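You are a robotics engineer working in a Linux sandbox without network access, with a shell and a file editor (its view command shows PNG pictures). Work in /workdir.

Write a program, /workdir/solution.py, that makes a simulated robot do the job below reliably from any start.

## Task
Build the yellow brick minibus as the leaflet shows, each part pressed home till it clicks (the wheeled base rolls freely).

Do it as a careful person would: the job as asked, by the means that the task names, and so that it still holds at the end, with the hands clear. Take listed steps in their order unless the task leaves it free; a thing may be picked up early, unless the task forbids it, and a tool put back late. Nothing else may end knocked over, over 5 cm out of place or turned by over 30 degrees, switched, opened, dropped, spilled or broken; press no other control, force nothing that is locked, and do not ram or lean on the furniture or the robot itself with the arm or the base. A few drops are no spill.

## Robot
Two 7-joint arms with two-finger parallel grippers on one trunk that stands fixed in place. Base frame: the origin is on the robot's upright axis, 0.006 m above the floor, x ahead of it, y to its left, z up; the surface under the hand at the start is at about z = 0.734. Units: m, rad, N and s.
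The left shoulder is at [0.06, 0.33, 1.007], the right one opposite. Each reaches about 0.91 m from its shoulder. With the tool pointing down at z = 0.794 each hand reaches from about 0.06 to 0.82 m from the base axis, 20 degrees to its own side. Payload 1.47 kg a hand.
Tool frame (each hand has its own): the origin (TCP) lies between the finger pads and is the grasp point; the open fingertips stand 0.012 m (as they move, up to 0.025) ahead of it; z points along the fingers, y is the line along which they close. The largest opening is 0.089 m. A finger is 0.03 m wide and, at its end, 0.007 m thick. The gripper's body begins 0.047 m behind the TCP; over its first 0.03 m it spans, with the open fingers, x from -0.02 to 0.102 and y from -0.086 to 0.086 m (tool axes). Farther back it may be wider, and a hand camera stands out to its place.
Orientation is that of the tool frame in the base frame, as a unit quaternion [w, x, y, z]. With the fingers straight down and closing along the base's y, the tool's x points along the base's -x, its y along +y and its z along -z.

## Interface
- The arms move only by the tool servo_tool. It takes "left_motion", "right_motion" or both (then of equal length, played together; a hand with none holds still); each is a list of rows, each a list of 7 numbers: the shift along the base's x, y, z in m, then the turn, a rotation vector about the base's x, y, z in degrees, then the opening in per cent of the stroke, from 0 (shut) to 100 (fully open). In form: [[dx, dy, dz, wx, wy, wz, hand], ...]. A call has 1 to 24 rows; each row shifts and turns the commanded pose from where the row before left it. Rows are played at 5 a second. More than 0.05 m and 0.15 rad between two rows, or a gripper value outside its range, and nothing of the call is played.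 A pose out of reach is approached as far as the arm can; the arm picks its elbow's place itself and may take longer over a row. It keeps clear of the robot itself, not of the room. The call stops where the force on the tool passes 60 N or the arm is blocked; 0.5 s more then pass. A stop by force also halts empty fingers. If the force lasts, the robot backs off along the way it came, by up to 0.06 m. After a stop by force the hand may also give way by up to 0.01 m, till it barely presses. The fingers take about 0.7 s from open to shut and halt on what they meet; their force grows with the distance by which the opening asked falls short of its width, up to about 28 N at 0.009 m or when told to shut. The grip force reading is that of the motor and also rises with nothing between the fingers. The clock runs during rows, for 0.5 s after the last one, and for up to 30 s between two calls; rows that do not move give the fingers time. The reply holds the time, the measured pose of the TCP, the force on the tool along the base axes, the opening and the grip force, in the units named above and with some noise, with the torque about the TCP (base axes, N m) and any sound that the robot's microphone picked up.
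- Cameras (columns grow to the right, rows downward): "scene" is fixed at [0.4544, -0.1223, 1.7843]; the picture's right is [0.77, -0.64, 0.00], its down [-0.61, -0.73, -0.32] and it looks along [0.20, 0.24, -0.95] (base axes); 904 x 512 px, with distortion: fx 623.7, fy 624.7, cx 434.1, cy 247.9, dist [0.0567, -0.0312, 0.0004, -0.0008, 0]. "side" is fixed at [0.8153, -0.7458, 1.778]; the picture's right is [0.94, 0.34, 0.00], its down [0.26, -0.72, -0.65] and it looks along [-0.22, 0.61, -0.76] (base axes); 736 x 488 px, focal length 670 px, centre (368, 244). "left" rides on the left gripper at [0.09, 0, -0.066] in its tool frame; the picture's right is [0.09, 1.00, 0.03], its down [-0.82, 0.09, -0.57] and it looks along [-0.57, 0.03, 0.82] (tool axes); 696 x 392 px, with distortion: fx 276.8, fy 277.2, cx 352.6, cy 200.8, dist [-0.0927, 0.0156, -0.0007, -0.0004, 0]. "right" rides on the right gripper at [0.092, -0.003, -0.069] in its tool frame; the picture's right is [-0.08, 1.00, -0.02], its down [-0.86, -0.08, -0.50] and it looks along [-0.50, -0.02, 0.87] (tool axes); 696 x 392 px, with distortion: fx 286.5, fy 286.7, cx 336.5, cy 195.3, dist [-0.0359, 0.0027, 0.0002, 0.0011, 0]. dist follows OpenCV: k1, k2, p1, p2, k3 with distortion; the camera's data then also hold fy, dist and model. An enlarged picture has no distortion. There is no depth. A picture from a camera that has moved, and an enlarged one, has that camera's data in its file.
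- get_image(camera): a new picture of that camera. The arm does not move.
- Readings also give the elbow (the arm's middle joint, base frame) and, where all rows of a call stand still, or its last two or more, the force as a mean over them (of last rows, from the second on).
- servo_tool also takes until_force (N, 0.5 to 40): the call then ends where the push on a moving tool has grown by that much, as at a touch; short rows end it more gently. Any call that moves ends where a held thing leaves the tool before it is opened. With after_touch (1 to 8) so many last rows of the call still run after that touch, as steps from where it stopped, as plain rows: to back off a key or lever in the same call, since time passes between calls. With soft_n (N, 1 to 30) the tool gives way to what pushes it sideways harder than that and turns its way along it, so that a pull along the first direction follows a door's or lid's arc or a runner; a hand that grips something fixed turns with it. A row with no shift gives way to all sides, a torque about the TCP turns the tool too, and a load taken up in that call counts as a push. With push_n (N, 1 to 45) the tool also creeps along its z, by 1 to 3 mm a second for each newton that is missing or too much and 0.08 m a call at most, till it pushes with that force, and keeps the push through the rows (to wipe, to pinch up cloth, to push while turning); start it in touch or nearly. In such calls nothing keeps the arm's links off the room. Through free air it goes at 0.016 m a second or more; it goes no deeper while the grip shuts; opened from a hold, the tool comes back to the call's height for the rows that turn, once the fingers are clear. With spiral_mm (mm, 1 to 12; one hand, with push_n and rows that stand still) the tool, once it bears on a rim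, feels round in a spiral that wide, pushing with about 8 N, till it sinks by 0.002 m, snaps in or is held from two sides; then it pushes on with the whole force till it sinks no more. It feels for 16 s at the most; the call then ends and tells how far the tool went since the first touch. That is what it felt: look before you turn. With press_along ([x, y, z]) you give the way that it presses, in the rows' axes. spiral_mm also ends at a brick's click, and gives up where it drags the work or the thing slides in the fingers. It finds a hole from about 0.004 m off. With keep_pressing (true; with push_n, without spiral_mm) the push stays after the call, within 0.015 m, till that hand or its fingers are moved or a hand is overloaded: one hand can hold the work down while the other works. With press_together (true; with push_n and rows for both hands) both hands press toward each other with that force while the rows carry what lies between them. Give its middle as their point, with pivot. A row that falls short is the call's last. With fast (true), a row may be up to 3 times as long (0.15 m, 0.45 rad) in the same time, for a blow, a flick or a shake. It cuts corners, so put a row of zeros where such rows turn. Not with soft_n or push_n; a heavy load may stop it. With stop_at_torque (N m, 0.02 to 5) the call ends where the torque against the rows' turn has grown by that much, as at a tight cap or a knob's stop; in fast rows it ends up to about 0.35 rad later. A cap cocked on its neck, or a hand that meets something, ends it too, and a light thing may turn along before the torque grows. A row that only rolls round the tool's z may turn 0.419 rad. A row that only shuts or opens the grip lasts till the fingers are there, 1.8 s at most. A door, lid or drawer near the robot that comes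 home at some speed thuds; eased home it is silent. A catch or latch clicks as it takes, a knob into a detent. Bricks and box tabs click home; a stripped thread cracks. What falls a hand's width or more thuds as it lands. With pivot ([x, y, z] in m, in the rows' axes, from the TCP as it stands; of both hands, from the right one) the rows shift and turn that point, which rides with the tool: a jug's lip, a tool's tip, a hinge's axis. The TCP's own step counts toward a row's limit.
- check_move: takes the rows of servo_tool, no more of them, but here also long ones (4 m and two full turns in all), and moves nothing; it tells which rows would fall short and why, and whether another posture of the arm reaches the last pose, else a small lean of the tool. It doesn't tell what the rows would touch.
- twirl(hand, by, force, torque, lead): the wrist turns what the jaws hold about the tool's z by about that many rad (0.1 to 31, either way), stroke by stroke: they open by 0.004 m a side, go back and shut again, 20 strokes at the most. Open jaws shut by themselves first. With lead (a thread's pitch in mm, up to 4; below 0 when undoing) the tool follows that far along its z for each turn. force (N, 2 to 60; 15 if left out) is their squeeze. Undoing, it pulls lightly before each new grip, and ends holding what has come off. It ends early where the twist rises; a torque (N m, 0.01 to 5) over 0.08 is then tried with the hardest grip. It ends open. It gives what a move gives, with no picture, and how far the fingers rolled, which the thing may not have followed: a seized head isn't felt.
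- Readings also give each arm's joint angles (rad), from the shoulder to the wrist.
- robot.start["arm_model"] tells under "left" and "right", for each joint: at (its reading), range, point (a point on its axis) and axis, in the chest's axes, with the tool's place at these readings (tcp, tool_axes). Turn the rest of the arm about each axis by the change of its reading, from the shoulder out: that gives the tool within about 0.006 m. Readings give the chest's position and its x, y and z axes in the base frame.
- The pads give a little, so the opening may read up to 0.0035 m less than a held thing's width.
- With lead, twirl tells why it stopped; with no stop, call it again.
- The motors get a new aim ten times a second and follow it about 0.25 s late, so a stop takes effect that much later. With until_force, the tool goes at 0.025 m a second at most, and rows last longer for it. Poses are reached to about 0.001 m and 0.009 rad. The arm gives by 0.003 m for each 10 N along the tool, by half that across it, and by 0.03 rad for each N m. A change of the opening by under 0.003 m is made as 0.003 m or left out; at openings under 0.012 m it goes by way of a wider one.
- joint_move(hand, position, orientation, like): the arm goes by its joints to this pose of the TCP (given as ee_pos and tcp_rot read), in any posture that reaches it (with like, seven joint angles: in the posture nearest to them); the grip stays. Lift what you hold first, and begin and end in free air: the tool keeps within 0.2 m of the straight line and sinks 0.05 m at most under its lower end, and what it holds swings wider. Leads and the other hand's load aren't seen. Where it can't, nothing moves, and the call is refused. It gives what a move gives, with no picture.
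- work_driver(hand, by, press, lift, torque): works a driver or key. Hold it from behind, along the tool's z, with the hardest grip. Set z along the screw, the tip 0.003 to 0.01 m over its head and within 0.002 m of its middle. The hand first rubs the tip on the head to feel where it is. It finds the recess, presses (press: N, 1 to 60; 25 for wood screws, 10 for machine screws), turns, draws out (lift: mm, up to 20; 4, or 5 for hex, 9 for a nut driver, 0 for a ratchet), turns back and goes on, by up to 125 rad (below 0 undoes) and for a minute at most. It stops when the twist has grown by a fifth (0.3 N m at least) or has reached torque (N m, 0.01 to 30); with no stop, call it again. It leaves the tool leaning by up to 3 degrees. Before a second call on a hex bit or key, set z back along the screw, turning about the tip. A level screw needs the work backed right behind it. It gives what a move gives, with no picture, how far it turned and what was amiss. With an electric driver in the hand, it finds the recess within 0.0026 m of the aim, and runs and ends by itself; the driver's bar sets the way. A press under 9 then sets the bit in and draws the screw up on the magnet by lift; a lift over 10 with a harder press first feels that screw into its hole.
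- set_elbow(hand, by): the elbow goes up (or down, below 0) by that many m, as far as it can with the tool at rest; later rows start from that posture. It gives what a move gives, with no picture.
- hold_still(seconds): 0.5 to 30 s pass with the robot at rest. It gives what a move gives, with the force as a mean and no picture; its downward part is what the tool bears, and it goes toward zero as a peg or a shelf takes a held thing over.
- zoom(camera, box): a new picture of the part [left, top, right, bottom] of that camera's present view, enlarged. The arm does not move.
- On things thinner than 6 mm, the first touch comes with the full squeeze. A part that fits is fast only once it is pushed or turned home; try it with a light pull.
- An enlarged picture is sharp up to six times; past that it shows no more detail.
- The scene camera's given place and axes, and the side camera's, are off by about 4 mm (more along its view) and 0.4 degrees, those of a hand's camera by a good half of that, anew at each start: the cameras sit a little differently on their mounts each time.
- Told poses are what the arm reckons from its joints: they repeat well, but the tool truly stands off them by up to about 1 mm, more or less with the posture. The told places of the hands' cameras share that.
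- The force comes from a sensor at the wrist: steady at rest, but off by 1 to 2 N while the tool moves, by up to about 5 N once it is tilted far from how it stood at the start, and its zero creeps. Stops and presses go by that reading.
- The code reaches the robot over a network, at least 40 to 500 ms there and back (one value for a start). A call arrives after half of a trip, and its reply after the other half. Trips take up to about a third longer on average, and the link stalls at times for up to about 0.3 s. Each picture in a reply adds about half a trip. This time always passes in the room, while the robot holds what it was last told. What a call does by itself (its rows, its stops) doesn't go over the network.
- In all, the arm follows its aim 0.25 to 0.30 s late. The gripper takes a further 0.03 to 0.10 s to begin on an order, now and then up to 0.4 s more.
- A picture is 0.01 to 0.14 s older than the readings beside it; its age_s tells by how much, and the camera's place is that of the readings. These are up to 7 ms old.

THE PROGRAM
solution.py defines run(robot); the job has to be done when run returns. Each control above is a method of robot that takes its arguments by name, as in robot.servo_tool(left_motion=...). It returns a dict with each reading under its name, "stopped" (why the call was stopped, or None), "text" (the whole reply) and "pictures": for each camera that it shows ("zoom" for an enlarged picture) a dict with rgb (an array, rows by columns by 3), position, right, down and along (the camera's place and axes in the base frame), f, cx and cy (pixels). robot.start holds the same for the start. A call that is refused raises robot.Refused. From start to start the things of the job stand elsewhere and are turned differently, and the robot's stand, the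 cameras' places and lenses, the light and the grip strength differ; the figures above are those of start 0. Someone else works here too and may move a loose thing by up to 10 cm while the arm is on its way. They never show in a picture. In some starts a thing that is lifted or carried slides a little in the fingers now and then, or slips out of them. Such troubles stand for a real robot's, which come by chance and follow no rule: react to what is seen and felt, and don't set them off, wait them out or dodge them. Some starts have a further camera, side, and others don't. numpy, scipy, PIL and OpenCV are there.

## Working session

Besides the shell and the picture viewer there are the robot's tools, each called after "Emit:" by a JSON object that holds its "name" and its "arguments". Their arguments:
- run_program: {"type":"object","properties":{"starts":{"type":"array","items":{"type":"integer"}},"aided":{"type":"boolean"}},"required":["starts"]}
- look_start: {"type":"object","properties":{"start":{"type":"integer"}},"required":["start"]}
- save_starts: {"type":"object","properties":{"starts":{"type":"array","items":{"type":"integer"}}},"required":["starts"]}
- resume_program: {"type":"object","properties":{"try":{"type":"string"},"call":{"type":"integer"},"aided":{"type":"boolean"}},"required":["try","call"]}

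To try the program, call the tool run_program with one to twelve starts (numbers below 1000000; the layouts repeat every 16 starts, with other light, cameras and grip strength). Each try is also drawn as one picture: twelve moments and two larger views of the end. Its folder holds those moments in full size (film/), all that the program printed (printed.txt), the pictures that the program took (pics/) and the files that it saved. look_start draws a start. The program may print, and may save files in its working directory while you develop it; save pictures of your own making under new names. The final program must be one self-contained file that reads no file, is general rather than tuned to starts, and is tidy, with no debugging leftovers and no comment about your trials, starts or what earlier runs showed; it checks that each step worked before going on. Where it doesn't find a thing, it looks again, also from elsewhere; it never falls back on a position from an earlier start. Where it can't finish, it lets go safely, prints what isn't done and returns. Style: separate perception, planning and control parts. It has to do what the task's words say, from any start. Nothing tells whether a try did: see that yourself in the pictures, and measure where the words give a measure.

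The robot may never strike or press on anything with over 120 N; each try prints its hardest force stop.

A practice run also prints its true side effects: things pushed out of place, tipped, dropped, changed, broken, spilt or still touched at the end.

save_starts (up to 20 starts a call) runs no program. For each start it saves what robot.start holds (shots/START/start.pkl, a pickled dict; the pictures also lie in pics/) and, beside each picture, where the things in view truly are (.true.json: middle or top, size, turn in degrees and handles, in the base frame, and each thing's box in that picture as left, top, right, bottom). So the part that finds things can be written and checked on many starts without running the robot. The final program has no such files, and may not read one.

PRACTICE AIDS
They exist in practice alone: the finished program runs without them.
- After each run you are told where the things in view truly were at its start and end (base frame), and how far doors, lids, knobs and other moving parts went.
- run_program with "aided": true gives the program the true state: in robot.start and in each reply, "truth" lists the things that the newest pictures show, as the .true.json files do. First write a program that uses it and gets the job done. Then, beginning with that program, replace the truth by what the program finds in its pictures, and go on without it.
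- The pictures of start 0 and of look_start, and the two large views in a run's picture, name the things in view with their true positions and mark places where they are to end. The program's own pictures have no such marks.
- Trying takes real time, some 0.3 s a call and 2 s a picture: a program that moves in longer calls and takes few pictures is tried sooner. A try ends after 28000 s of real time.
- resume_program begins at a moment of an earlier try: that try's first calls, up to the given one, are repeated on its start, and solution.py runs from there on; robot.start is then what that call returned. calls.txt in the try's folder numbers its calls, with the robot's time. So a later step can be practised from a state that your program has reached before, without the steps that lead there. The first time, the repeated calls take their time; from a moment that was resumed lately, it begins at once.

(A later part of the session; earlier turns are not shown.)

```bash
cd /workdir && cat dev/p3_table.py dev/p5_ctl.py
```

```text
@dataclass
class Tray:
    pose: np.ndarray
    half: np.ndarray

    def outside(self, places):
        """How far places (x, y) lie outside the tray; below zero within it."""
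        local = (np.asarray(places)[..., :2] - self.pose[:2, 3]) @ self.pose[:2, :2]
        return (np.abs(local) - self.half).max(-1)

    def solids(self, table):
        block = Solid.box([*-self.half, table - 0.1], [*self.half, table + TRAY_RIM])
        walls = [block.cut(-way, way * np.r_[self.half - TRAY_WALL, 0]) for way in (X, -X, Y, -Y)]
        return [solid.moved(self.pose) for solid in walls]


class TableMap:
    """A picture laid flat on a level plane, with the table's own colour made grey."""
    CELL = 2 * MM
    LOW, HIGH = np.array([0.2, -0.8]), np.array([1.15, 0.8])

    def __init__(self, picture, height):
        axes = [np.arange(a, b, self.CELL) for a, b in zip(self.LOW, self.HIGH)]
        points = grid(*axes, [height]).reshape(len(axes[0]), len(axes[1]), 3)
        rgb = cv2.remap(picture.smooth, picture.project(points).astype(np.float32), None, cv2.INTER_LINEAR) + 4
        self.height, self.places = height, points[..., :2]
        self.shown = (picture.margin(points) > 3) & (rgb.max(2) > 5)
        tints = (rgb / rgb.mean(2, keepdims=True))[self.shown]
        usual = np.median(tints, 0)
        for radius in (0.15, 0.1, 0.06):
            usual = np.median(np.vstack([tints[length(tints - usual) < radius], usual]), 0)
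        self.rgb = rgb / usual

    def patches(self, mask, least_area):
        """The outlines of a mask's patches in the base frame, the largest first."""
        outlines = cv2.findContours(mask, cv2.RETR_EXTERNAL, cv2.CHAIN_APPROX_NONE)[0]
        large = [outline for outline in outlines if cv2.contourArea(outline) * self.CELL ** 2 > least_area]
        return [(self.LOW + outline[:, 0, ::-1] * self.CELL).astype(np.float32)
                for outline in sorted(large, key=cv2.contourArea, reverse=True)]

    def trays(self):
        green = (self.rgb[..., 1] > 1.13 * self.rgb[..., ::2].max(2)).astype(np.uint8)
        boxes = map(cv2.minAreaRect, self.patches(cv2.morphologyEx(green, cv2.MORPH_OPEN, np.ones((3, 3))), 0.02))
        return [Tray(pose([*middle, 0], turn(Z * angle * DEG)), np.array(size) / 2)
                for middle, size, angle in boxes if 0.15 < min(size) and max(size) < 0.45]

    def clutter(self, base):
        """Edges of some length, but for those of the base."""
        shade = cv2.GaussianBlur(np.log(self.rgb + 20), (0, 0), 1.0)
        edges = cv2.Canny(np.clip(90 * (shade - 3), 0, 255).astype(np.uint8), 22, 50, L2gradient=True)
        edges[length(self.places - base[:2]) < 0.115] = 0
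        _, labels, sizes, _ = cv2.connectedComponentsWithStats(edges)
        return ((sizes[labels, cv2.CC_STAT_AREA] > 15) & (edges > 0)).astype(np.uint8)

    def beside(self, trays):
        return np.min([tray.outside(self.places) for tray in trays] + [np.ones(self.shown.shape)], 0)

    def bare_places(self, trays, base):
        """Places on the bare table round the base, and how much room each of them has."""
        free = self.shown & (self.clutter(base) == 0) & (self.beside(trays) > 0)
        room = cv2.distanceTransform(free.astype(np.uint8), cv2.DIST_L2, 5) * self.CELL
        labels = cv2.connectedComponents((room > 0.04).astype(np.uint8))[1]
        bare = ((labels == labels.flat[length(self.places - base[:2]).argmin()]) & (labels > 0))[::4, ::4]
        return self.places[::4, ::4][bare], room[::4, ::4][bare]

    def leaflet(self, trays, base):
        """The printed card that leans back behind the base, as solids."""
        behind = (self.places[..., 0] > base[0] + 0.05) & (np.abs(self.places[..., 1] - base[1]) < 0.4)
        printed = self.clutter(base) * (behind & (self.beside(trays) > 0.02))
        for operation, size in ((cv2.MORPH_CLOSE, 39), (cv2.MORPH_OPEN, 25)):
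            printed = cv2.morphologyEx(printed, operation, np.ones((size, size)))
        solids = []
        for outline in self.patches(printed, 0.015)[:1]:
            foot = cv2.convexHull(outline[outline[:, 0] < outline[:, 0].min() + 0.15])[:, 0]
            sides = unit(np.roll(foot, -1, 0) - foot)[:, ::-1] * [1, -1]
            sides *= np.sign((sides * (foot - foot.mean(0))).sum(1))[:, None]
            normals = unit(np.c_[sides, 0.25 * (sides[:, 0] < -0.8)])
            solids.append(Solid(normals, (normals * np.c_[foot, np.full(len(foot), self.height)]).sum(1) + 0.015))
        return solids


def track(picture, shape, guess, shifts, turns, doubt, screens=(), hop=0.0):
    """Finds a shape near a guess, among these shifts and turns (base frame) about its middle."""
    edges = shown_edges(picture, shape, guess, screens).thinned(300)
    if len(edges.points) < 25:
        return guess, 0.0
    rotations, centres = turn(turns) @ guess[:3, :3], guess[:3, 3] + shifts
    scores = scan(picture, edges, rotations, centres, density=1.5 / MM)
    r, c = np.unravel_index(scores.argmax(), scores.shape)
    return fit_firmly(picture, shape, pose(centres[c], rotations[r]), doubt, screens, hop)[:2]


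def track_bus(picture, steps, guess, screens=(), slack=1.0, depth=0.0):
    """Finds the bus near a guess; it rolls along more readily than it shifts sideways."""
    shifts = grid(span(22 * MM * slack, 1.5 * MM), span(9 * MM * slack, 1.5 * MM), span(depth, 3 * MM))
    turns = np.outer(span(6 * DEG * slack, 1.5 * DEG), Z)
    doubt = [5 * MM] * 3 + [2 * DEG] * 3
    return track(picture, bus_shape(steps), guess, shifts @ guess[:3, :3].T, turns, doubt, screens, PITCH * (slack >= 1))


def find_bus(pictures, steps, low, high, floor_at, screens=()):
    """Finds the partly built bus anywhere between two corners; gives its pose and its match."""
    sample = bus_shape(steps).seen_from(10 * Z).thinned(250)
    rotations = turn(np.outer(np.arange(0, 360, 2.5) * DEG, Z))
    hints = []
    for picture, spots in share_out(pictures, low, high, floor_at):
        window = (int(0.06 * picture.scale(spots.mean(0))) | 1,) * 2
        busy = cv2.blur(np.abs(picture.edge_field(1.0)), window) > 0.08
        centres = spots + Z * underside(BASE, np.eye(3))
        hints += [(*hint, picture) for hint in sweep(picture, sample, rotations, centres[picture.read(busy, centres)])]
    hints.sort(key=lambda hint: -hint[1])
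    return max((track_bus(picture, steps, place, screens) for place, _, picture in hints[:8]),
               key=lambda result: result[1], default=(None, 0.0))


def follow_bus(picture, steps, guess, screens=(), slack=1.0):
    """Finds the bus near where it was, or else a little farther off."""
    near = track_bus(picture, steps, guess, screens, slack)
    far = track_bus(picture, steps, guess, screens, 2.5, 3 * MM) if near[1] < CLEAR_MATCH else near
    return far if far[1] > near[1] + 0.05 else near


def track_held(picture, kind, guess, tool, screens=(), slack=1.0):
    """Finds the part between the fingers, where it can slide along the pads and swing about them."""
    slide = span(7.5 * MM * slack, 1.5 * MM)
    shifts = grid(slide, [0], slide) @ tool[:3, :3].T
    spins = span(10 * DEG * slack, 5 * DEG) if kind.form == "round" else [0]
    turns = grid([0], span(15 * DEG * slack, 3 * DEG), spins) @ tool[:3, :3].T
    return track(picture, shape_of(kind), guess, shifts, turns, [4 * MM] * 3 + [3 * DEG] * 3, screens)


def follow_held(picture, kind, guess, tool, screens=()):
    """Finds the held part; that it has slid is only believed where this matches clearly better."""
    place, quality = track_held(picture, kind, guess, tool, screens, 0.3)
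    for slack in (1.0, 2.0):
        if quality < CLEAR_MATCH + 0.1:
            other = track_held(picture, kind, guess, tool, screens, slack)
            if other[1] > max(quality + 0.08, CLEAR_MATCH - 0.05) and not sinks_into(kind, other[0], screens):
                place, quality = other
    return place, quality


def clings(picture, part, tool, opening, screens):
    """Whether a part that was held (tool frame) hangs on one of the opened fingers."""
    shift = (opening / 2 - np.abs(part.points[:, 1]).max()) * Y
    return any(track_held(picture, part.kind, tool @ pose(way * shift) @ part.pose, tool, screens)[1] > CLEAR_MATCH
               for way in (1, -1))


def track_part(picture, thing, screens=(), hop=PITCH):
    """Finds a part within a few millimetres of where it should be, by its edges alone."""
    shifts = grid(span(7.5 * MM, 1.5 * MM), span(7.5 * MM, 1.5 * MM), span(2 * MM, 2 * MM))
    turns = np.outer(span(9 * DEG, 3 * DEG), Z)
    return Thing(thing.kind, *track(picture, shape_of(thing.kind), thing.pose, shifts, turns,
                                    [3 * MM] * 3 + [2 * DEG] * 3, screens, hop))


def track_either_way(picture, thing, screens):
    """Finds a part near where it should be; from afar, its studs may have been taken for its underside."""
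    parts = [track_part(picture, Thing(thing.kind, thing.pose @ pose(rotation=turn(np.pi * axis))), screens)
             for axis in (0 * X, X, Y, Z)[:4 if thing.kind.symmetry == 1 else 2]]
    return max(parts, key=lambda part: part.quality + 0.03 * (part is parts[0]))


def track_seated(picture, step, built, bus, screens=()):
    """Finds a part on its seat or on the studs round it."""
    screens = [*screens, *bodies([other for other in built if other is not step], bus)]
    shifts = np.outer(np.arange(0, 5, 0.7) * MM, Z)
    near = Thing(step.kind, *track(picture, shape_of(step.kind), bus @ step.seat, shifts, np.zeros((1, 3)),
                                   [2 * MM] * 3 + [2 * DEG] * 3, screens))
    far = track_part(picture, Thing(step.kind, raised(bus @ step.seat, STUD_HEIGHT)), screens, hop=0.0)
    for part in (near, far):
        part.quality *= not sinks_into(step.kind, part.pose, [*screens, shape_of(BASE).solids[0].moved(bus)])
    return far if far.quality > near.quality + 0.05 else near


def solve_mount(sightings):
    """A hand camera's mount error and the base's pose, from (told camera pose, base in camera) pairs."""
    first = sightings[0][0] @ sightings[0][1]
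    noise = np.array([0.3 * MM] * 3 + [0.2 * DEG] * 3)

    def misfit(values):
        mount, base = from_twist(values[:6]), first @ from_twist(values[6:])
        errors = [to_twist(inverse(base) @ told @ mount @ seen) / noise for told, seen in sightings]
        return np.r_[np.ravel(errors), values[:3] / (4 * MM), values[3:6] / (0.4 * DEG), base[:2, 2] / (0.15 * DEG)]

    result = least_squares(misfit, np.zeros(12), loss="soft_l1", x_scale=1e-3)
    return from_twist(result.x[:6]), first @ from_twist(result.x[6:]), float(np.sqrt(np.mean(result.fun ** 2)))


# ======================================================================================
# Control
# ======================================================================================

FOLDED = (-0.45, -0.7, 0, 2.35, 0, 1.0, 0)


class Setback(Exception):
    """A step did not work out; it may be tried again."""


class Link:
    """Calls the robot, keeps its latest readings, and counts the parts that clicked and did not pop."""

    def __init__(self, robot):
        self.robot, self.start, self.readings = robot, robot.start, robot.start
        self.clicks = 0

    def call(self, name, **arguments):
        try:
            reply = getattr(self.robot, name)(**arguments)
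        except self.robot.Refused as refusal:
            raise Setback(f"the robot refused {name}: {refusal}") from refusal
        sounds = str(reply.get("heard", ""))
        self.clicks += sounds.count("click") - sounds.count("pop")
        if "left_ee_pos" in reply:
            self.readings = reply
        return reply


class Camera:
    def __init__(self, link, name):
        self.link, self.name = link, name
        self.lens = link.start["pictures"][name]
        self.size = np.array(self.lens["rgb"].shape[1::-1])
        self.mount = np.eye(4)
        self.told = Picture(self.lens, self.mount).told

    def pixels(self, points):
        """Where points show in the camera's own picture, with its distortion."""
        local = apply(inverse(self.told @ self.mount), points)
        flat = np.clip(local[:, :2] / np.maximum(local[:, 2:], 1e-3), -1.7, 1.7)
        k1, k2 = self.lens.get("dist", (0, 0))[:2]
        square = np.minimum((flat ** 2).sum(1, keepdims=True), 2.5)
        return flat * (1 + k1 * square + k2 * square ** 2) * self.lens["f"] + [self.lens["cx"], self.lens["cy"]]

    def shoot(self, low=(0, 0), high=(np.inf, np.inf)):
        low = np.clip(low, 0, self.size - 40)
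        box = np.r_[low, np.clip(high, low + 40, self.size)]
        reply = self.link.call("zoom", camera=self.name, box=[int(v) for v in box])
        return Picture(reply["pictures"]["zoom"], self.mount)

    def look_at(self, points):
        pixels = self.pixels(points)
        return self.shoot(pixels.min(0), pixels.max(0))

    def cover(self, points):
        """Overlapping enlarged pictures, sharp enough to show studs, that hold all these points."""
        pixels = self.pixels(points)
        pixels = pixels[((pixels > 0) & (pixels < self.size)).all(1)]
        if not len(pixels):
            return [self.shoot()]
        scale = self.lens["f"] / length(points.mean(0) - self.told[:3, 3])
        tile, rim = self.size * scale / (1.2 / MM), 0.045 * scale
        extent = np.ptp(pixels, axis=0) + 1
        pace = extent / np.ceil(extent / (tile - 2 * rim))
        middles = pixels.min(0) + (np.unique((pixels - pixels.min(0)) // pace, axis=0) + 0.5) * pace
        return [self.shoot(middle - tile / 2, middle + tile / 2) for middle in np.clip(middles, tile / 2, self.size - tile / 2)]


class Arm:
    """One arm with its gripper and camera. Its load is what it holds, placed in the tool frame."""

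    def __init__(self, link, side):
        self.link, self.side = link, side
        self.shoulder = np.add(link.start["chest position"], link.start["arm_model"][side]["point"][0])
        self.camera = Camera(link, side)
        self.bracket = inverse(self.tool) @ self.camera.told
        self.aim, self.tare = self.tool, np.zeros(6)
        self.opening = STROKE
        self.load = self.last_load = None
        self.parked = False

    def reading(self, name):
        return self.link.readings[f"{self.side}_{name}"]

    @property
    def tool(self):
        w, x, y, z = self.reading("tcp_rot")
        return pose(self.reading("ee_pos"), Rotation.from_quat([x, y, z, w]).as_matrix())

    @property
    def wrench(self):
        """The force and the torque on the tool, counted from before its last touch."""
        return np.r_[self.reading("force"), self.reading("wrist_torque")] - self.tare

    @property
    def width(self):
        return float(np.clip(self.reading("grip_width"), 0, STROKE))

    @property
    def screens(self):
        return finger_screens(self.tool, self.width)

    def is_at(self, goal):
        error = difference(self.tool, goal)
        return length(error[:3]) < 0.01 and length(error[3:]) < 4 * DEG

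    def look_at(self, points):
        self.camera.told = self.tool @ self.bracket
        return self.camera.look_at(points)

    def play(self, steps, **options):
        """Plays (shift, turn) steps; tells whether the robot ended them early."""
        rows = []
        for step in np.array(steps, float):
            rows.append([*step[:3].tolist(), *(step[3:] / DEG).tolist(), float(min(100, 100 * self.opening / STROKE))])
            self.aim = pose(self.aim[:3, 3] + step[:3], turn(step[3:]) @ self.aim[:3, :3])
        for first in range(0, len(rows), 24):
            reply = self.link.call("servo_tool", **{f"{self.side}_motion": rows[first:first + 24]}, **options)
            if reply["stopped"]:
                self.aim = self.tool
            if self.load and self.width < 0.01:
                name, self.load = self.load.kind.name, None
                raise Setback(f"the {name} slipped out of the fingers")
            if reply["stopped"]:
                return True
        return False

    def move(self, goal, stride=0.04, **options):
        self.parked = False
        path = [self.tool] + plan_path(self.shoulder, self.tool, goal, stride)
        stopped = self.play([difference(before, after) for before, after in zip(path, path[1:])], **options)
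        self.aim = self.tool
        return stopped

    def relax(self):
        """Takes the load off the arm where it stands."""
        self.play([difference(self.aim, self.tool) / 3] * 3)

    def feel(self, goal, force=3.0, stride=2 * MM):
        """Goes slowly toward a pose; tells whether it met something."""
        self.tare = self.tare + self.wrench
        return self.move(goal, stride, until_force=force)

    def grip(self, opening):
        self.opening = opening
        self.play([np.zeros(6)])

    def let_go(self, gap):
        """Opens the fingers by this much on each side and draws them up."""
        self.load, self.last_load = None, self.load
        self.grip(min(STROKE, self.width + 2 * gap))
        self.move(raised(self.tool, 0.055), 0.015)

    def swing(self, goal, like):
        """Goes by the joints to a pose, in the posture nearest to these joint angles."""
        x, y, z, w = Rotation.from_matrix(goal[:3, :3]).as_quat().tolist()
        self.link.call("joint_move", hand=self.side, position=goal[:3, 3].tolist(), orientation=[w, x, y, z],
                       like=[float(angle) for angle in like])
        self.aim = self.tool

    def park(self):
        """Folds the arm out of the scene camera's way, elbow up."""
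        outward = turn(Z * 0.45 * np.sign(self.shoulder[1])) @ X
        goal = hand_down(self.shoulder, self.shoulder + 0.29 * outward + 0.013 * Z)
        try:
            self.swing(goal, FOLDED)
        except Setback:
            self.move(goal)
        self.parked = True

    def stroke(self, depth):
        """A step that adds to a downward push. The arm bends outward under it, so it also aims inward."""
        outward = turn(Z * bearing(self.shoulder, self.tool[:3, 3])) @ X
        return depth * np.r_[-Z - 0.42 * outward, 0.06 * DEG / MM * np.cross(Z, outward)]

    def alight(self, goal):
        """Goes the last millimetres to a pose in which the load touches, and bears on it lightly."""
        self.tare = self.tare + self.wrench
        above = raised(goal, 2.1 * MM)
        self.play([difference(self.tool, above), difference(above, goal), self.stroke(1.9 * MM)], until_force=8)

    def press(self, point, most, clicks):
        """Presses straight down on a point up to this force or count of clicks, then takes the load off.

        Each stroke also steers against drift, side force and torque.
        """
        start = self.tool
        lever = point - start[:3, 3]
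        for _ in range(20):
            force, torque = np.split(self.wrench, 2)
            missing = most - force[2]
            if self.link.clicks >= clicks or missing < 1.5 or start[2, 3] - self.tool[2, 3] > STUD_HEIGHT + 2 * MM:
                break
            error = difference(self.tool, start) + np.r_[0.6 * MM * force, 0.015 * (torque - np.cross(lever, force))]
            limit = np.array([2 * MM, 2 * MM, 0] + [1 * DEG] * 3)
            self.play([self.stroke(np.clip(0.6 * MM * missing, 1.5 * MM, 4 * MM)) + np.clip(0.7 * error, -limit, limit)])
        self.relax()
```

```bash
cd /workdir && cat dev/p4_plan.py
```

```text
# ======================================================================================
# Planning
# ======================================================================================

STROKE = 88.7 * MM
PAD_HALF = 15 * MM
POINT_DOWN = np.diag([1.0, -1.0, -1.0])
HAND_EYE = np.array([0.09, 0, -0.067])
HAND_GAZE = np.array([-0.38, 0, 0.925])    # a line of sight that passes well clear of the fingers
RELEASE_GAP = 2 * MM
BACK_LEAN, FORE_LEAN = -28 * DEG, 60 * DEG  # as far as the hand can lean near the table
STUD_FORCE = 7.0                            # for each stud, a good deal more than a click takes
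IMPOSSIBLE = 1000.0
REGRASP_COST = 8.0


@dataclass
class World:
    """What is known of the table and the things on it."""
    table: float = 0.74
    bus: np.ndarray = None
    built: tuple = ()
    loose: list = field(default_factory=list)
    trays: list = field(default_factory=list)
    leaflet: list = field(default_factory=list)
    bare: np.ndarray = None
    room: np.ndarray = None
    mishaps: list = field(default_factory=list)

    def dislike(self, tool):
        """A cost for a tool pose near which something went wrong before."""
        return 8 * sum(np.abs(difference(other, tool) / ([0.012] * 3 + [0.2] * 3)).max() < 1 for other in self.mishaps)

    def floor_at(self, places):
        inside = sum((tray.outside(places) < 0 for tray in self.trays), np.zeros(np.shape(places)[:-1]))
        return self.table + TRAY_FLOOR * (inside > 0)

    def extent(self):
        """Two corners of the stretch of table on which the bus and its parts may be."""
        if len(self.trays) < 2:
            return TableMap.LOW, TableMap.HIGH
        middles = np.array([tray.pose[:2, 3] for tray in self.trays] + ([] if self.bus is None else [self.bus[:2, 3]]))
        return middles.min(0) - 0.23, middles.max(0) + 0.23

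    def steps_left(self):
        return [step for step in LEAFLET if step not in self.built]

    def missing(self):
        """The kinds of part of which more are needed than were found."""
        needed, found = [step.kind for step in self.steps_left()], [thing.kind for thing in self.loose]
        return [kind for kind in dict.fromkeys(needed) if needed.count(kind) > found.count(kind)]

    def note_missing(self, things):
        """Adds those of these things that were missing."""
        for thing in things:
            if thing.kind in self.missing():
                self.loose.append(thing)

    def known(self):
        return [Thing(BASE, self.bus), *self.loose]

    def in_the_way(self):
        """The loose parts that lie on the bus or stand close by it."""
        room = Solid.box(-BASE.half - [0.02, 0.02, -PLATE], BASE.half + [0.02, 0.02, 0.2]).moved(self.bus)
        return [thing for thing in self.loose if room.distance(thing.points).min() < 0]

    def fences(self):
        """What lies beyond the trays on either side counts as solid, since furniture may stand there."""
        low, high = self.extent()
        return [Solid(np.array([Y]), low[1:] - 0.04), Solid(np.array([-Y]), -high[1:] - 0.04)]

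    def obstacles(self, near, but=None, with_bus=True):
        solids = [wall for tray in self.trays for wall in tray.solids(self.table)] + self.leaflet + self.fences()
        solids += [solid.moved(thing.pose) for thing in self.loose if thing is not but for solid in bulk_of(thing.kind)]
        if with_bus:
            solids += [solid.moved(self.bus) for solid in bus_bulk(self.built)]
        return [solid for solid in solids if solid.distance(near) < 0.25]

    def skyline(self, start, end, breadth=0.16):
        """The height of the tallest thing that may stand along a way."""
        way = np.linspace(start[:2], end[:2], 20)
        top = self.table + TRAY_FLOOR + 2 * LEVEL + STUD_HEIGHT
        for thing in self.loose + [Thing(step.kind, self.bus @ step.seat) for step in self.built]:
            if length(way - thing.position[:2]).min() < breadth:
                top = max(top, thing.points[:, 2].max())
        return top


@lru_cache(None)
def bulk_of(kind):
    """A part as an obstacle: its body, and a slab round its studs."""
    top = kind.half[2]
    return [shape_of(kind).solids[0], Solid.box([*kind.studs.min(0) - STUD_RADIUS, 0],
                                                [*kind.studs.max(0) + STUD_RADIUS, top + STUD_HEIGHT])]


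def bus_bulk(steps):
    return bulk_of(BASE) + [solid.moved(step.seat) for step in steps for solid in bulk_of(step.kind)]


def fingertip(opening):
    """How far the fingertips stand ahead of the TCP: they swing forward as the fingers shut."""
    swing = 0.0355 - (STROKE - opening) / 2
    return np.sqrt(0.055 ** 2 - swing ** 2) - 0.030


def finger_blocks(inner, outer):
    """The corners of the boxes that the fingers fill between two openings (tool frame)."""
    tip = max(fingertip(inner), fingertip(outer))
    blocks = [((-PAD_HALF, inner / 2, tip - 0.044), (PAD_HALF, outer / 2 + 0.007, tip)),
              ((-0.013, inner / 2, tip - 0.044), (0.013, outer / 2 + 0.013, tip - 0.010)),
              ((-0.020, inner / 2 + 0.003, -0.047), (0.020, outer / 2 + 0.032, tip - 0.042))]
    return blocks + [((x0, -y1, z0), (x1, -y0, z1)) for (x0, y0, z0), (x1, y1, z1) in blocks]


@lru_cache(None)
def hand_points(inner, outer):
    """Points that fill the fingers, the gripper's body, its camera and the wrist (tool frame)."""
    def fill(low, high, step):
        return grid(*[np.linspace(a, b, int((b - a) / step) + 2) for a, b in zip(low, high)])

    body = [((-0.025, -0.086, -0.08), (0.025, 0.086, -0.047)), ((0.06, -0.025, -0.11), (0.12, 0.025, -0.047)),
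            ((-0.06, -0.06, -0.25), (0.06, 0.06, -0.08))]
    steps = [7 * MM, 9 * MM, 15 * MM] * 2 + [0.04, 0.03, 0.07]
    return np.vstack([fill(*block, step) for block, step in zip(finger_blocks(inner, outer) + body, steps)])


def finger_screens(tool, opening):
    """The fingers as solids that hide things from the hand's camera, and the edges that sink into the pads."""
    spare = np.array([1.5 * MM, 0, 1.5 * MM])
    return [Solid.box(low - spare, high + spare).moved(tool)
            for low, high in finger_blocks(opening - 2 * MM, opening + 3 * MM)]


def clearance(points, solids):
    return min([solid.distance(points).min() for solid in solids], default=1.0)


def bearing(shoulder, place):
    return np.arctan2(place[1] - shoulder[1], place[0] - shoulder[0])


def wrist_angle(shoulder, tool):
    """The hand's turn from the middle of its range, where its camera is on the far side."""
    return wrap(heading(tool) - bearing(shoulder, tool[:3, 3]))


def lean_of(tool):
    return np.arcsin(np.clip(tool[2, 0], -1, 1))


def hand_down(shoulder, place, angle=0.0, lean=0.0):
    """A tool pose at this wrist angle; a lean lifts the camera and tips the fingers toward it."""
    return pose(place, turn(Z * (bearing(shoulder, place) + angle)) @ POINT_DOWN @ turn(Y * lean))


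def strain(shoulder, tool):
    """A cost that grows as the arm nears full stretch, the trunk or the other arm.

    It also grows as the wrist nears the end of its range, or would flip because the hand lines up with the forearm.
    """
    axis = tool[:3, 2]
    wrist = tool[:3, 3] - 0.247 * axis
    back = shoulder - wrist
    stretch = length(back - 0.076 * unit(back - axis * (back @ axis)))
    way = complex(*axis[:2]) * np.exp(-1j * bearing(shoulder, wrist))
    bend = np.interp(stretch, [0.2, 0.5, 0.62], [10, 38, 58]) * DEG - np.arctan2(way.real, -axis[2])
    return (np.interp(stretch, [0.15, 0.22, 0.54, 0.595, 0.612, 0.62, 1], [IMPOSSIBLE, 0, 0, 1, 8, 100, 9000])
            + np.interp(wrist[0], [0.18, 0.26], [20, 0]) + np.interp(-np.sign(shoulder[1]) * wrist[1], [0.1, 0.2, 0.4], [0, 2, 40])
            + np.interp(abs(wrist_angle(shoulder, tool)) / DEG, [0, 95, 130, 145, 150], [0, 0.4, 2, 12, IMPOSSIBLE])
            + np.interp(np.hypot(max(0, bend), 0.3 * way.imag), [0, 0.1, 0.24], [30, 4, 0]))


@dataclass(eq=False)
class Grasp:
    """A way to hold a part: the tool's pose in the part's frame and the width between the pads."""
    tool: np.ndarray
    width: float
    cost: float


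def grasp_at(angle, offset, tip_height, width, cost, lean=0.0, roll=0.0):
    rotation = turn(Z * angle) @ turn(X * roll) @ POINT_DOWN @ turn(Y * lean)
    tips = turn(Z * angle) @ [offset + 6 * MM * np.tan(lean), 0, tip_height + PAD_HALF * abs(np.sin(lean))]
    return Grasp(pose(tips - fingertip(width) * rotation[:, 2], rotation), width, cost + 3 * abs(lean) + 40 * abs(roll))


@lru_cache(None)
def upright_grasps(kind):
    """The ways to take an upright part from above."""
    if kind is BASE:
        return [grasp_at(angle, 0, -8 * MM, 2 * kind.half[1], 0, lean * DEG, roll * DEG)
                for angle, lean, roll in itertools.product((0, np.pi), (0, 15, 28, 40), (0, 7, -7))]
    grasps = []
    heights = (7, 13, 22, 29) if kind.form == "window" else (3.5, 6.5, 10, 13.5)
    for angle in np.arange(0, 360, 22.5 if kind.form == "round" else 90):
        breadth, reach = kind.half[:2] if angle % 180 == 0 else kind.half[1::-1]
        by_lip = kind.form == "slope" and angle % 180 == 0
        offsets = [0] if kind.form == "round" else [*span(max(breadth - 10 * MM, 14 * MM), 7 * MM), 2.5 * MM, -2.5 * MM]
        for offset, height, lean in itertools.product(offsets, [2] if by_lip else heights, (0, 14, 26, 38)):
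            cost = 40 * abs(offset) + 3 * (height * MM / kind.height) ** 2 + 3 * by_lip
            grasps.append(grasp_at(angle * DEG, offset, height * MM - kind.half[2], 2 * reach, cost, lean * DEG))
    return grasps


def toppled_grasps(thing):
    """The ways to take a part that is not upright. A hand that leans back can then turn its studs up."""
    kind, (along, across, studs) = thing.kind, thing.pose[:3, :3].T
    pinches = [(unit(np.cross(Z + 1e-3 * X, studs)), 0)] if kind.form == "round" else [(along, 0), (across, 1)]
    bottom, top = (extreme(thing.points[:, 2]) - thing.position[2] for extreme in (min, max))
    grasps = []
    for axis, number in [pinch for pinch in pinches + [(studs, 2)] if abs(pinch[0][2]) < 0.6]:
        extra = STUD_HEIGHT * (number == 2)
        frame = inverse(thing.pose) @ pose(thing.position + extra / 2 * studs, turn(Z * np.arctan2(-axis[0], axis[1])))
        for angle, offset, depth, lean in itertools.product((0, np.pi), span(14 * MM, 7 * MM), (24 * MM, 11 * MM),
                                                            (BACK_LEAN, 0, 14 * DEG, 26 * DEG, 38 * DEG)):
            if kind.form == "round" and depth < kind.half[0] and extra == 0:
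                continue
            grasp = grasp_at(angle, offset, max(bottom + 2 * MM, top - depth), 2 * kind.half[number] + extra,
                             150 * abs(offset) + 0.02 / depth + 500 * extra + 10 * abs(axis[2]), lean)
            grasp.tool = frame @ grasp.tool
            turns_up = lean < 0 and extra == 0 and studs[2] < 0.7 and (frame[2, :3] @ turn(Z * angle))[0] > -0.1
            grasp.cost += 0 if turns_up else REGRASP_COST + IMPOSSIBLE * (lean < 0)
            grasps.append(grasp)
    return grasps


def studs_of(kind, place):
    """The feet of a part's studs."""
    return apply(place, np.c_[kind.studs, np.full(len(kind.studs), kind.half[2])])


def studs_under(step, studs):
    """Those of these studs that enter a part (bus frame)."""
    sockets = apply(step.seat, np.c_[step.kind.cells, np.full(len(step.kind.cells), -step.kind.half[2])])
    return studs[length(studs[:, None] - sockets).min(1) < MM]


@lru_cache(None)
def bearing_studs(step):
    return studs_under(step, np.vstack([studs_of(BASE, np.eye(4))] + [studs_of(s.kind, s.seat) for s in LEAFLET]))


def bearing_point(step):
    return bearing_studs(step).mean(0)


def uppermost(steps):
    """Those of these steps on which none of the others stands."""
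    return [step for step in steps if not any(len(studs_under(other, studs_of(step.kind, step.seat))) for other in steps)]


def seat_offset(step, bus, part):
    """How far a part is shifted and turned from its seat, where it bears on the studs (bus frame)."""
    point = pose(bearing_point(step))
    return min((to_twist(inverse(bus @ point) @ part @ inverse(step.seat @ likeness) @ point)
                for likeness in step.kind.likenesses), key=lambda twist: length(twist[3:]))


def tips_bus(step):
    """Whether a part is pressed on behind the rear axle, so that the front has to be held down."""
    return bearing_point(step)[0] < -AXLE


def is_at_rear(world, shoulder):
    return shoulder[1] * world.bus[1, 0] < 0


def plan_brace(world, shoulder):
    """The pose in which shut fingers, leaning in from the front, rest on the bus's foremost top studs."""
    studs = np.vstack([studs_of(step.kind, step.seat) for step in world.built])
    x, _, z = studs[np.argmax(studs[:, 0] + studs[:, 2])]
    options = []
    for sign in (1, -1):
        rotation = turn(Y * 40 * DEG) @ turn(Z * sign * 90 * DEG) @ POINT_DOWN
        edge = min((rotation @ [0, y, fingertip(0)] for y in (7 * MM, -7 * MM)), key=lambda corner: corner[2])
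        options.append(world.bus @ pose([x, 0, z + STUD_HEIGHT] - edge, rotation))
    return min(options, key=lambda tool: strain(shoulder, tool))


@dataclass
class Seating:
    """A way to set a held part on, and how hard the hand can press it without its sliding."""
    cost: float
    seat: np.ndarray
    force: float


def plan_seating(world, step, shoulder, hold, width, leeway=0.0):
    """The best way to set a part on with this hold (the tool in the part's frame).

    A hold across a single row of studs will not do: the camera cannot tell how far off the part is.
    """
    options = []
    along = apply(inverse(hold), shape_of(step.kind).points)[:, 0]
    pinch = np.clip([along.min(), along.max()], -PAD_HALF, PAD_HALF)
    bulk = bus_bulk(world.built)
    for likeness in step.kind.likenesses:
        seat = step.seat @ likeness
        tool = seat @ hold
        margin = clearance(apply(tool, hand_points(width, width + 2 * RELEASE_GAP)), bulk) + leeway
        lever = length((apply(tool, [pinch.mean(), 0, fingertip(width) - 6 * MM]) - bearing_point(step))[:2])
        marks = apply(seat, np.outer(np.linspace(-1, 1, 5), step.kind.half * Z))
        hidden = np.any([solid.hides(marks, unit(apply(tool, HAND_EYE) - marks)) for solid in bulk[2::2]], 0).mean()
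        cost = (np.interp(margin / MM, [0, 0.6, 1.4, 3], [IMPOSSIBLE, 5, 0.5, 0]) + np.interp(lever / MM, [2, 6, 14, 25], [0, 4, 6, 12])
                + np.interp(np.ptp(pinch) / MM, [8, 15], [10, 0]) + strain(shoulder, world.bus @ tool)
                + np.interp(lean_of(tool) / DEG, [-25, -15, -5, 5, 28, 45], [30, 4, 0, 0, 2, 12])
                + IMPOSSIBLE * (width < 1.5 * PITCH) + 3 * hidden)
        if tips_bus(step) and (tool[0, 0] > -0.5 or tool[0, 2] < -0.2 or not is_at_rear(world, shoulder)):
            cost += IMPOSSIBLE
        options.append(Seating(cost, seat, min(STUD_FORCE * len(bearing_studs(step)), 31 / np.hypot(1, lever / (8 * MM)))))
    return min(options, key=lambda option: option.cost)


def plan_thumb(world, step, shoulder):
    """The pose in which shut fingers stand on the studs of a part that is home."""
    studs = studs_of(step.kind, step.seat)
    top = np.clip(bearing_point(step), studs.min(0), studs.max(0)) + (STUD_HEIGHT + fingertip(0)) * Z
    others = bus_bulk([other for other in world.built if other is not step])
    tools = [pose(top, turn(Z * angle * DEG) @ POINT_DOWN) for angle in ([180] if tips_bus(step) else [0, 90, 180, 270])]
    return world.bus @ min(tools, key=lambda tool: strain(shoulder, world.bus @ tool)
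                           + np.interp(clearance(apply(tool, hand_points(0, 0)), others) / MM, [0, 4], [20, 0]))


@dataclass
class Pick:
    cost: float
    thing: Thing
    side: str
    grasp: Grasp
    opening: float
    direct: bool

    @property
    def tool(self):
        return self.thing.pose @ self.grasp.tool


def plan_pick(world, things, shoulders, step=None):
    """The best way to pick up one of these things; direct if it can be seated as it is held."""
    options = []
    for thing, (side, shoulder) in itertools.product(things, shoulders.items()):
        later = [other for other in world.steps_left() if step and other is not step]
        spare = 3 * (is_at_rear(world, shoulder) and any(tips_bus(other) and other.kind is thing.kind for other in later))
        for grasp in upright_grasps(thing.kind) if thing.upright else toppled_grasps(thing):
            tool = thing.pose @ grasp.tool
            options.append((grasp.cost + strain(shoulder, tool) + world.dislike(tool) + spare, thing, side, grasp))
    obstacles = {thing: world.obstacles(thing.position, thing, thing.kind is not BASE) for thing in things}
    best = None
    for cost, thing, side, grasp in sorted(options, key=lambda option: option[0]):
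        if cost >= (best.cost if best else IMPOSSIBLE):
            break
        seating = REGRASP_COST
        if step and thing.upright:
            seating = plan_seating(world, step, shoulders[side], grasp.tool, grasp.width).cost
        cost += min(seating, REGRASP_COST)
        for gap in (9 * MM, 5 * MM, 3 * MM, 2 * MM):
            points = apply(thing.pose @ grasp.tool, hand_points(grasp.width, grasp.width + 2 * gap))
            margin = min(gap, clearance(points, obstacles[thing]))
            total = cost + np.interp(margin / MM, [-4, 0, 1, 2, 3, 5, 9], [200, 30, 9, 3.5, 1.5, 0.3, 0])
            if best is None or total < best.cost:
                best = Pick(total, thing, side, grasp, grasp.width + 2 * gap, seating < REGRASP_COST)
    return best


def plan_work_pose(world, shoulders, side, load):
    """Where the held base is best built on: on bare table in easy reach of both arms, rolling crosswise."""
    far = np.max([length(world.bare - shoulder[:2]) for shoulder in shoulders.values()], 0)
    cost = np.interp(far, [0.45, 0.55, 0.6, 0.66, 1.5], [0, 0.3, 1.3, 8, 300])
    cost += np.interp(world.room, [0, 0.08, 0.1, 0.13, 0.2], [100, 8, 2, 0.3, 0])
    cost += np.interp(world.bare[:, 0], [0.3, 0.45], [1.5, 0])
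    spot = np.r_[world.bare[cost.argmin()], world.table + underside(BASE, np.eye(3))]
    return min((pose(spot, turn(Z * angle * DEG)) for angle in (90, -90)),
               key=lambda place: strain(shoulders[side], place @ inverse(load.pose)))


def plan_free_spot(world, shoulders, near):
    """A bare place for a part, in easy reach of these arms and back from the table's edge."""
    room = np.min([world.room, Tray(world.bus, np.array([0.075, 0.055])).outside(world.bare)]
                  + [length(world.bare - thing.position[:2]) - 0.04 for thing in world.loose], 0)
    cost = np.interp(room, [-0.1, 0.05, 0.09], [300, 10, 0]) + 3 * length(world.bare - near[:2])
    cost += np.interp(world.bare[:, 0] - world.bare[:, 0].min(), [0.04, 0.14], [3, 0])
    for shoulder in shoulders:
        cost += np.interp(length(world.bare - shoulder[:2]), [0, 0.3, 0.38, 0.55, 0.65, 1.5], [300, 5, 0, 0, 5, 300])
    return world.bare[cost.argmin()]


def plan_staging(world, shoulders, side, tool, load, step):
    """The pose in which the held part is put down on the bare table, so that it is best taken anew.

    It is put down flat; a toppled part that was taken leaning back is turned up by a quarter.
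    """
    shoulder = shoulders[side]
    parts = [tool @ pose(rotation=turn(Y * (lean - lean_of(tool)))) @ load.pose for lean in np.linspace(BACK_LEAN, FORE_LEAN, 89)]
    part = parts[-1] if lean_of(tool) < 0.9 * BACK_LEAN else max(parts, key=lambda part: np.abs(part[2, :3]).max())
    options = []
    for takers, angle in itertools.product(([shoulder], shoulders.values()), span(90 * DEG, 30 * DEG)):
        spot = plan_free_spot(world, takers, tool[:3, 3])
        swing = turn(Z * (bearing(shoulder, spot) + angle - heading(tool)))
        place = pose([*spot, world.table + underside(load.kind, part)], swing @ part[:3, :3])
        hand = place @ inverse(load.pose)
        margin = clearance(apply(hand, hand_points(0, STROKE)), world.obstacles(hand[:3, 3]))
        pick = plan_pick(world, [Thing(load.kind, levelled(place))], shoulders, step)
        cost = strain(shoulder, hand) + world.dislike(hand) + np.interp(margin, [0, 0.02], [50, 0]) + length(spot - tool[:2, 3])
        options.append((cost + (pick.cost + REGRASP_COST * (not pick.direct) if pick else IMPOSSIBLE), place))
    return min(options, key=lambda option: option[0])[1]


def plan_view(world, shoulders, point, distance, angle):
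    """The cost, the arm and the tool pose for a hand's camera to look at a point, at about this wrist angle."""
    options = []
    for (side, shoulder), lean, change in itertools.product(shoulders.items(), (0, 15 * DEG, 30 * DEG), span(1.2, 0.4)):
        tool = hand_down(shoulder, point, angle + change, lean) @ pose(-HAND_EYE - distance * HAND_GAZE)
        margin = clearance(apply(tool, hand_points(STROKE, STROKE)), world.leaflet + world.fences())
        options.append((strain(shoulder, tool) + IMPOSSIBLE * (margin < 0.02) + lean + 3 * abs(change)
                        + length(point - shoulder), side, tool))
    return min(options, key=lambda option: option[0])


def plan_search(world, near):
    """Places on the table that are looked at for a lost part, those near a point first."""
    middles = np.array([world.bus[:2, 3]] + [tray.pose[:2, 3] for tray in world.trays])
    places = world.bus[:2, 3] + grid(np.arange(3) * 0.16, span(0.54, 0.18))
    places = places[(length(places[:, None] - middles).min(1) < 0.25) | (len(world.trays) < 2)]
    return sorted(np.c_[places, world.floor_at(places)], key=lambda place: length(place - near))


def plan_sidestep(step, built):
    """A small shift (bus frame) that keeps a part clear of its neighbours on the way down."""
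    points = apply(step.seat, shape_of(step.kind).points) + 2 * STUD_HEIGHT * Z
    shifts = 2.5 * MM * np.array([0 * X, X, -X, Y, -Y])
    return max(shifts, key=lambda shift: round(min(2 * MM, clearance(points + shift, bus_bulk(built))), 4))


def plan_climb(shoulder, tool, height):
    """The stops on the way up to a height; a hand that leans far then straightens, so that it can turn."""
    top = raised(tool, max(0.0, height - tool[2, 3]))
    stops = [top] if height - tool[2, 3] > 3 * MM else []
    return stops + [hand_down(shoulder, top[:3, 3], wrist_angle(shoulder, tool))] if lean_of(tool) > 45 * DEG else stops


def plan_path(shoulder, start, goal, stride):
    """Tool poses along a straight way, with the wrist turning the way round that it can."""
    angles = [wrist_angle(shoulder, tool) for tool in (start, goal)]
    tilts = [turn_vector(inverse(hand_down(shoulder, tool[:3, 3], angle)) @ tool)
             for tool, angle in zip((start, goal), angles)]
    way = np.linspace(start[:3, 3], goal[:3, 3], 11)
    swing = np.abs(10 * wrap(np.diff(bearing(shoulder, way.T))) + angles[1] - angles[0]).max()
    rows = max(length(way[-1] - way[0]) / stride, (swing + length(tilts[1] - tilts[0])) / 0.125)
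    speeds = np.ones(int(rows) + 1) if rows < 2 else np.r_[0.5, np.ones(int(rows)), 0.5]
    path = []
    for share in np.cumsum(speeds) / speeds.sum():
        place, angle, tilt = (a + (b - a) * share for a, b in ((start[:3, 3], goal[:3, 3]), angles, tilts))
        path.append(hand_down(shoulder, place, angle) @ pose(rotation=turn(tilt)))
    return path
```

```bash
cd /workdir && cat dev/p6_job.py
```

```text
class Workshop:
    """Both arms and the cameras, with what is known of the table: moves about, looks and handles parts."""

    def __init__(self, robot):
        self.link = Link(robot)
        self.world = World()
        self.scene = Camera(self.link, "scene")
        self.arms = {side: Arm(self.link, side) for side in ("left", "right")}
        self.shoulders = {side: arm.shoulder for side, arm in self.arms.items()}
        self.helper = None

    # ---- getting about

    def other(self, arm):
        return next(other for other in self.arms.values() if other is not arm)

    def travel(self, arm, goal, below=0.025, stride=0.04):
        """Goes to a pose over everything on the way; `below` is how far hand or load hang under the TCP."""
        if not self.helper:
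            self.park(self.other(arm))
        start = arm.tool
        breadth = 0.16 + 0.2 * max(length(start[:2, 2]), length(goal[:2, 2])) ** 2
        safe = self.world.skyline(start[:3, 3], goal[:3, 3], breadth) + below + 0.012
        for stop in plan_climb(arm.shoulder, start, safe) + plan_climb(arm.shoulder, goal, safe)[::-1] + [goal]:
            blocked = arm.move(stop, stride)
            if not blocked and not arm.is_at(stop):
                arm.move(raised(arm.tool, 0.06), stride)
                arm.swing(raised(stop, max(0.0, safe - stop[2, 3]) + 0.06), arm.reading("joint angles"))
                arm.move(stop, stride)
            if not arm.is_at(stop):
                raise Setback(f"the {arm.side} arm stopped on its way")

    def park(self, arm):
        if not arm.parked:
            lift = self.world.table + 0.22 - arm.tool[2, 3]
            if lift > 0:
                arm.move(raised(arm.tool, lift))
            arm.park()

    def view(self, point, distance, angle, sides=("left", "right")):
        """Brings a hand's camera to where it looks at a point; gives its arm."""
        _, side, goal = plan_view(self.world, {side: self.shoulders[side] for side in sides}, point, distance, angle)
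        self.arms[side].opening = STROKE
        self.travel(self.arms[side], goal)
        return self.arms[side]

    # ---- looking

    def calibrate(self, arm):
        """Finds how the hand's camera sits on its bracket, from several views of the base."""
        world = self.world
        sightings, arm.opening = [], STROKE
        for angle, lean, height in ((0, 0, 0.09), (0, 20, 0.09), (-75, 0, 0.07), (-30, -15, 0.1), (20, -20, 0.09),
                                    (75, 0, 0.07)):
            goal = hand_down(arm.shoulder, world.bus[:3, 3] + height * Z, angle * DEG, lean * DEG)
            goal[:2, 3] -= 0.08 * goal[:2, 2]
            self.travel(arm, goal)
            picture = arm.look_at(apply(world.bus, 1.25 * shape_of(BASE).points))
            place, quality = track_bus(picture, (), world.bus, arm.screens, depth=6 * MM)
            if quality > CLEAR_MATCH:
                sightings.append((picture.told, inverse(picture.pose) @ place))
        if len(sightings) < 4:
            raise Setback("the base was lost from view")
        mount, bus, misfit = solve_mount(sightings)
        if misfit > 3:
            raise Setback("the views of the base disagree")
        arm.camera.mount, world.bus = mount, levelled(bus)
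        world.table = bus[2, 3] + PLATE / 2 - DECK

    def align_scene(self):
        """Shifts the scene camera so that it sees the base where the hands' cameras do."""
        bus, scene = self.world.bus, self.scene
        for arm in self.arms.values():
            self.park(arm)
        seen, quality = follow_bus(scene.look_at(around(bus[:3, 3], 0.12)), (), bus)
        shift = bus[:3, 3] - seen[:3, 3]
        if quality > FAIR_MATCH and length(shift) < 0.03:
            scene.mount = inverse(scene.told) @ pose(shift) @ scene.told @ scene.mount

    def survey(self):
        """Maps the table and finds the bus and the parts with the scene camera."""
        world = self.world
        for arm in self.arms.values():
            self.park(arm)
        overview = self.scene.shoot()
        world.trays = TableMap(overview, world.table + 0.75 * TRAY_RIM).trays()
        low, high = world.extent()
        pictures = self.scene.cover(grid(*map(np.linspace, low, high), [world.table]))
        bus, quality = None, 0.0
        if world.bus is not None:
            bus, quality = follow_bus(max(pictures, key=lambda p: p.margin(world.bus[:3, 3])), world.built, world.bus)
        if quality < CLEAR_MATCH:
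            bus, quality = max((bus, quality), find_bus(pictures, world.built, low, high, world.floor_at),
                               key=lambda result: result[1])
        if quality < FAINT_MATCH:
            raise Setback("the bus is nowhere to be seen")
        if not world.built and world.bus is not None and bus[:3, 0] @ world.bus[:3, 0] < 0:
            bus = bus @ BASE.likenesses[1]
        world.bus, world.loose = levelled(bus), []
        for toppled in (False, True):
            world.note_missing(detect(pictures, world.missing(), low, high, world.floor_at, (), world.known(), toppled))
        table_map = TableMap(overview, world.table)
        world.bare, world.room = table_map.bare_places(world.trays, world.bus[:3, 3])
        world.leaflet = table_map.leaflet(world.trays, world.bus[:3, 3])

    def spot(self, arm, picture, kinds, middle, radius, known, toppled):
        """The parts of these kinds that a hand's picture shows whole, round a point."""
        found = detect([picture], kinds, middle[:2] - radius - 0.02, middle[:2] + radius + 0.02, self.world.floor_at,
                       arm.screens, known, toppled)
        return [thing for thing in found if np.abs(thing.position - middle)[:2].max() < radius
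                and (picture.margin(thing.points) > 0).mean() > 0.95]

    def close_look(self, arm, thing):
        """Looks at a thing and its neighbours with the hand's camera; gives the thing as seen now."""
        world = self.world
        picture = arm.look_at(around(thing.position, 0.085))
        if thing.kind is BASE:
            bus, quality = track_bus(picture, (), thing.pose, arm.screens, 2.0, 15 * MM)
            if quality < FAIR_MATCH:
                raise Setback("the base is not where it was")
            world.bus, world.table = levelled(bus), bus[2, 3] + PLATE / 2 - DECK
            return Thing(BASE, world.bus)
        world.loose.remove(thing)
        seen = track_either_way(picture, thing, arm.screens + bodies(world.built, world.bus))
        if seen.quality < CLEAR_MATCH:
            picture = arm.look_at(around(thing.position, 0.15))
            found = self.spot(arm, picture, [thing.kind], thing.position, 0.15, world.known(), True)
            seen = max([seen, *found], key=lambda other: other.quality)
        if seen.quality < FAIR_MATCH:
            raise Setback(f"the {thing.kind.name} is not where it was")
        seen.pose = levelled(seen.pose)
        kinds = dict.fromkeys(step.kind for step in world.steps_left())
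        fresh = [seen] + self.spot(arm, picture, kinds, seen.position, 0.085, [Thing(BASE, world.bus), seen], False)
        world.loose = fresh + [old for old in world.loose if not any(overlap(old, new) for new in fresh)]
        return seen

    def search(self, near, angle):
        """Looks with the hands' cameras for the parts that the scene camera does not show."""
        world = self.world
        for place in plan_search(world, near):
            if world.missing() and plan_view(world, self.shoulders, place, 0.26, angle)[0] < 10:
                arm = self.view(place, 0.26, angle)
                picture = arm.look_at(around(place, 0.13))
                world.note_missing(self.spot(arm, picture, world.missing(), place, 0.13, world.known(), True))

    def see_bus(self, picture, screens, slack=1.0):
        bus, quality = follow_bus(picture, self.world.built, self.world.bus, screens, slack)
        if quality < (FAINT_MATCH if length(bus[:3, 3] - self.world.bus[:3, 3]) < 3 * MM else FAIR_MATCH):
            raise Setback("the bus is not where it was")
        self.world.bus = bus

    # ---- handling

    @contextmanager
    def trying(self, tool):
        """Notes a tool pose if it leads to a setback, so that the next plan is another one."""
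        try:
            yield
        except Setback:
            self.world.mishaps.append(tool)
            raise

    def approach(self, things, step):
        """Brings a hand over one of these things and settles, from close by, how to take it."""
        looked = []
        for _ in range(6):
            pick = plan_pick(self.world, things, self.shoulders, step)
            if pick is None:
                break
            arm, hover = self.arms[pick.side], raised(pick.tool, 0.07)
            change = difference(arm.tool, hover)
            near = length(change[:3]) < 0.025 and length(change[3:]) < 20 * DEG
            if looked[-1:] == [arm] and (near or looked.count(arm) > 1):
                return pick
            arm.opening = STROKE
            with self.trying(pick.tool):
                self.travel(arm, hover)
                things = [self.close_look(arm, pick.thing)]
            looked.append(arm)
        raise Setback(f"there is no way to take the {things[0].kind.name}")

    def take(self, pick):
        """Shuts the fingers on a thing; gives the arm that holds it."""
        arm = self.arms[pick.side]
        if not arm.is_at(raised(pick.tool, 0.07)):
            self.travel(arm, raised(pick.tool, 0.07))
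        arm.opening = pick.opening
        arm.move(raised(pick.tool, 0.05), 0.008)
        if not arm.feel(raised(pick.tool, 5 * MM), 5, 5 * MM):
            arm.feel(pick.tool, 5, 2.5 * MM)
        if length(arm.tool[:3, 3] - pick.tool[:3, 3]) < 3 * MM:
            arm.grip(0)
            if abs(arm.width - pick.grasp.width) < 4 * MM:
                self.world.loose = [thing for thing in self.world.loose if thing is not pick.thing]
                arm.load = Thing(pick.thing.kind, inverse(arm.tool) @ pick.thing.pose)
                return arm
            arm.grip(pick.opening)
        self.world.mishaps.append(pick.tool)
        arm.move(raised(arm.tool, 0.06), 0.02)
        raise Setback(f"the fingers did not get hold of the {pick.thing.kind.name}")

    def carry(self, arm, place):
        """Brings the hand's load to a pose."""
        goal = place @ inverse(arm.load.pose)
        below = [tool[2, 3] - part[2, 3] + underside(arm.load.kind, part)
                 for tool, part in ((arm.tool, arm.tool @ arm.load.pose), (goal, place))]
        self.travel(arm, goal, max(0.025, *below), 0.03)

    def put_down(self, arm, place):
        """Carries the hand's load to a pose on the table and lets go of it; gives where it stands."""
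        hold = inverse(arm.load.pose)
        with self.trying(place @ hold):
            self.carry(arm, raised(place, 0.05))
            touched = arm.feel(raised(place, 0.012) @ hold, 5, 5 * MM) or arm.feel(raised(place, -0.012) @ hold)
            if not touched and arm.tool[2, 3] > (place @ hold)[2, 3]:
                raise Setback(f"the {arm.side} arm does not reach down to the table")
        place = levelled(arm.tool @ arm.load.pose)
        arm.let_go(0.01)
        return place

    def reclaim(self, arm):
        """Shuts the fingers again on their last load if it clings to one of them."""
        part, arm.last_load = arm.last_load, None
        if clings(arm.look_at(around(arm.tool[:3, 3], 0.05)), part, arm.tool, arm.width, arm.screens):
            arm.load = part
            arm.grip(0)

    def set_aside(self, arm, step=None):
        """Puts the hand's load down: a part where it can be taken anew, the base where it is built on."""
        world, kind = self.world, arm.load.kind
        if kind is BASE:
            world.bus = self.put_down(arm, plan_work_pose(world, self.shoulders, arm.side, arm.load))
        else:
            place = plan_staging(world, self.shoulders, arm.side, arm.tool, arm.load, step)
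            world.loose.append(Thing(kind, self.put_down(arm, place)))

    def fetch(self, step):
        """Clears the bus and takes a part so that it can be set on; gives the arm that holds it."""
        world = self.world
        for stray in world.in_the_way():
            if stray.kind is not step.kind and stray in world.loose:
                self.set_aside(self.take(self.approach([stray], None)))
        things = [thing for thing in world.in_the_way() or world.loose if thing.kind is step.kind]
        if not things:
            raise Setback(f"no {step.kind.name} is to be seen")
        for _ in range(6):
            pick = self.approach(things, step)
            arm = self.take(pick)
            if pick.direct:
                return arm
            self.set_aside(arm, step)
            things = world.loose[-1:]
        raise Setback(f"there is no good hold of the {step.kind.name}")
```

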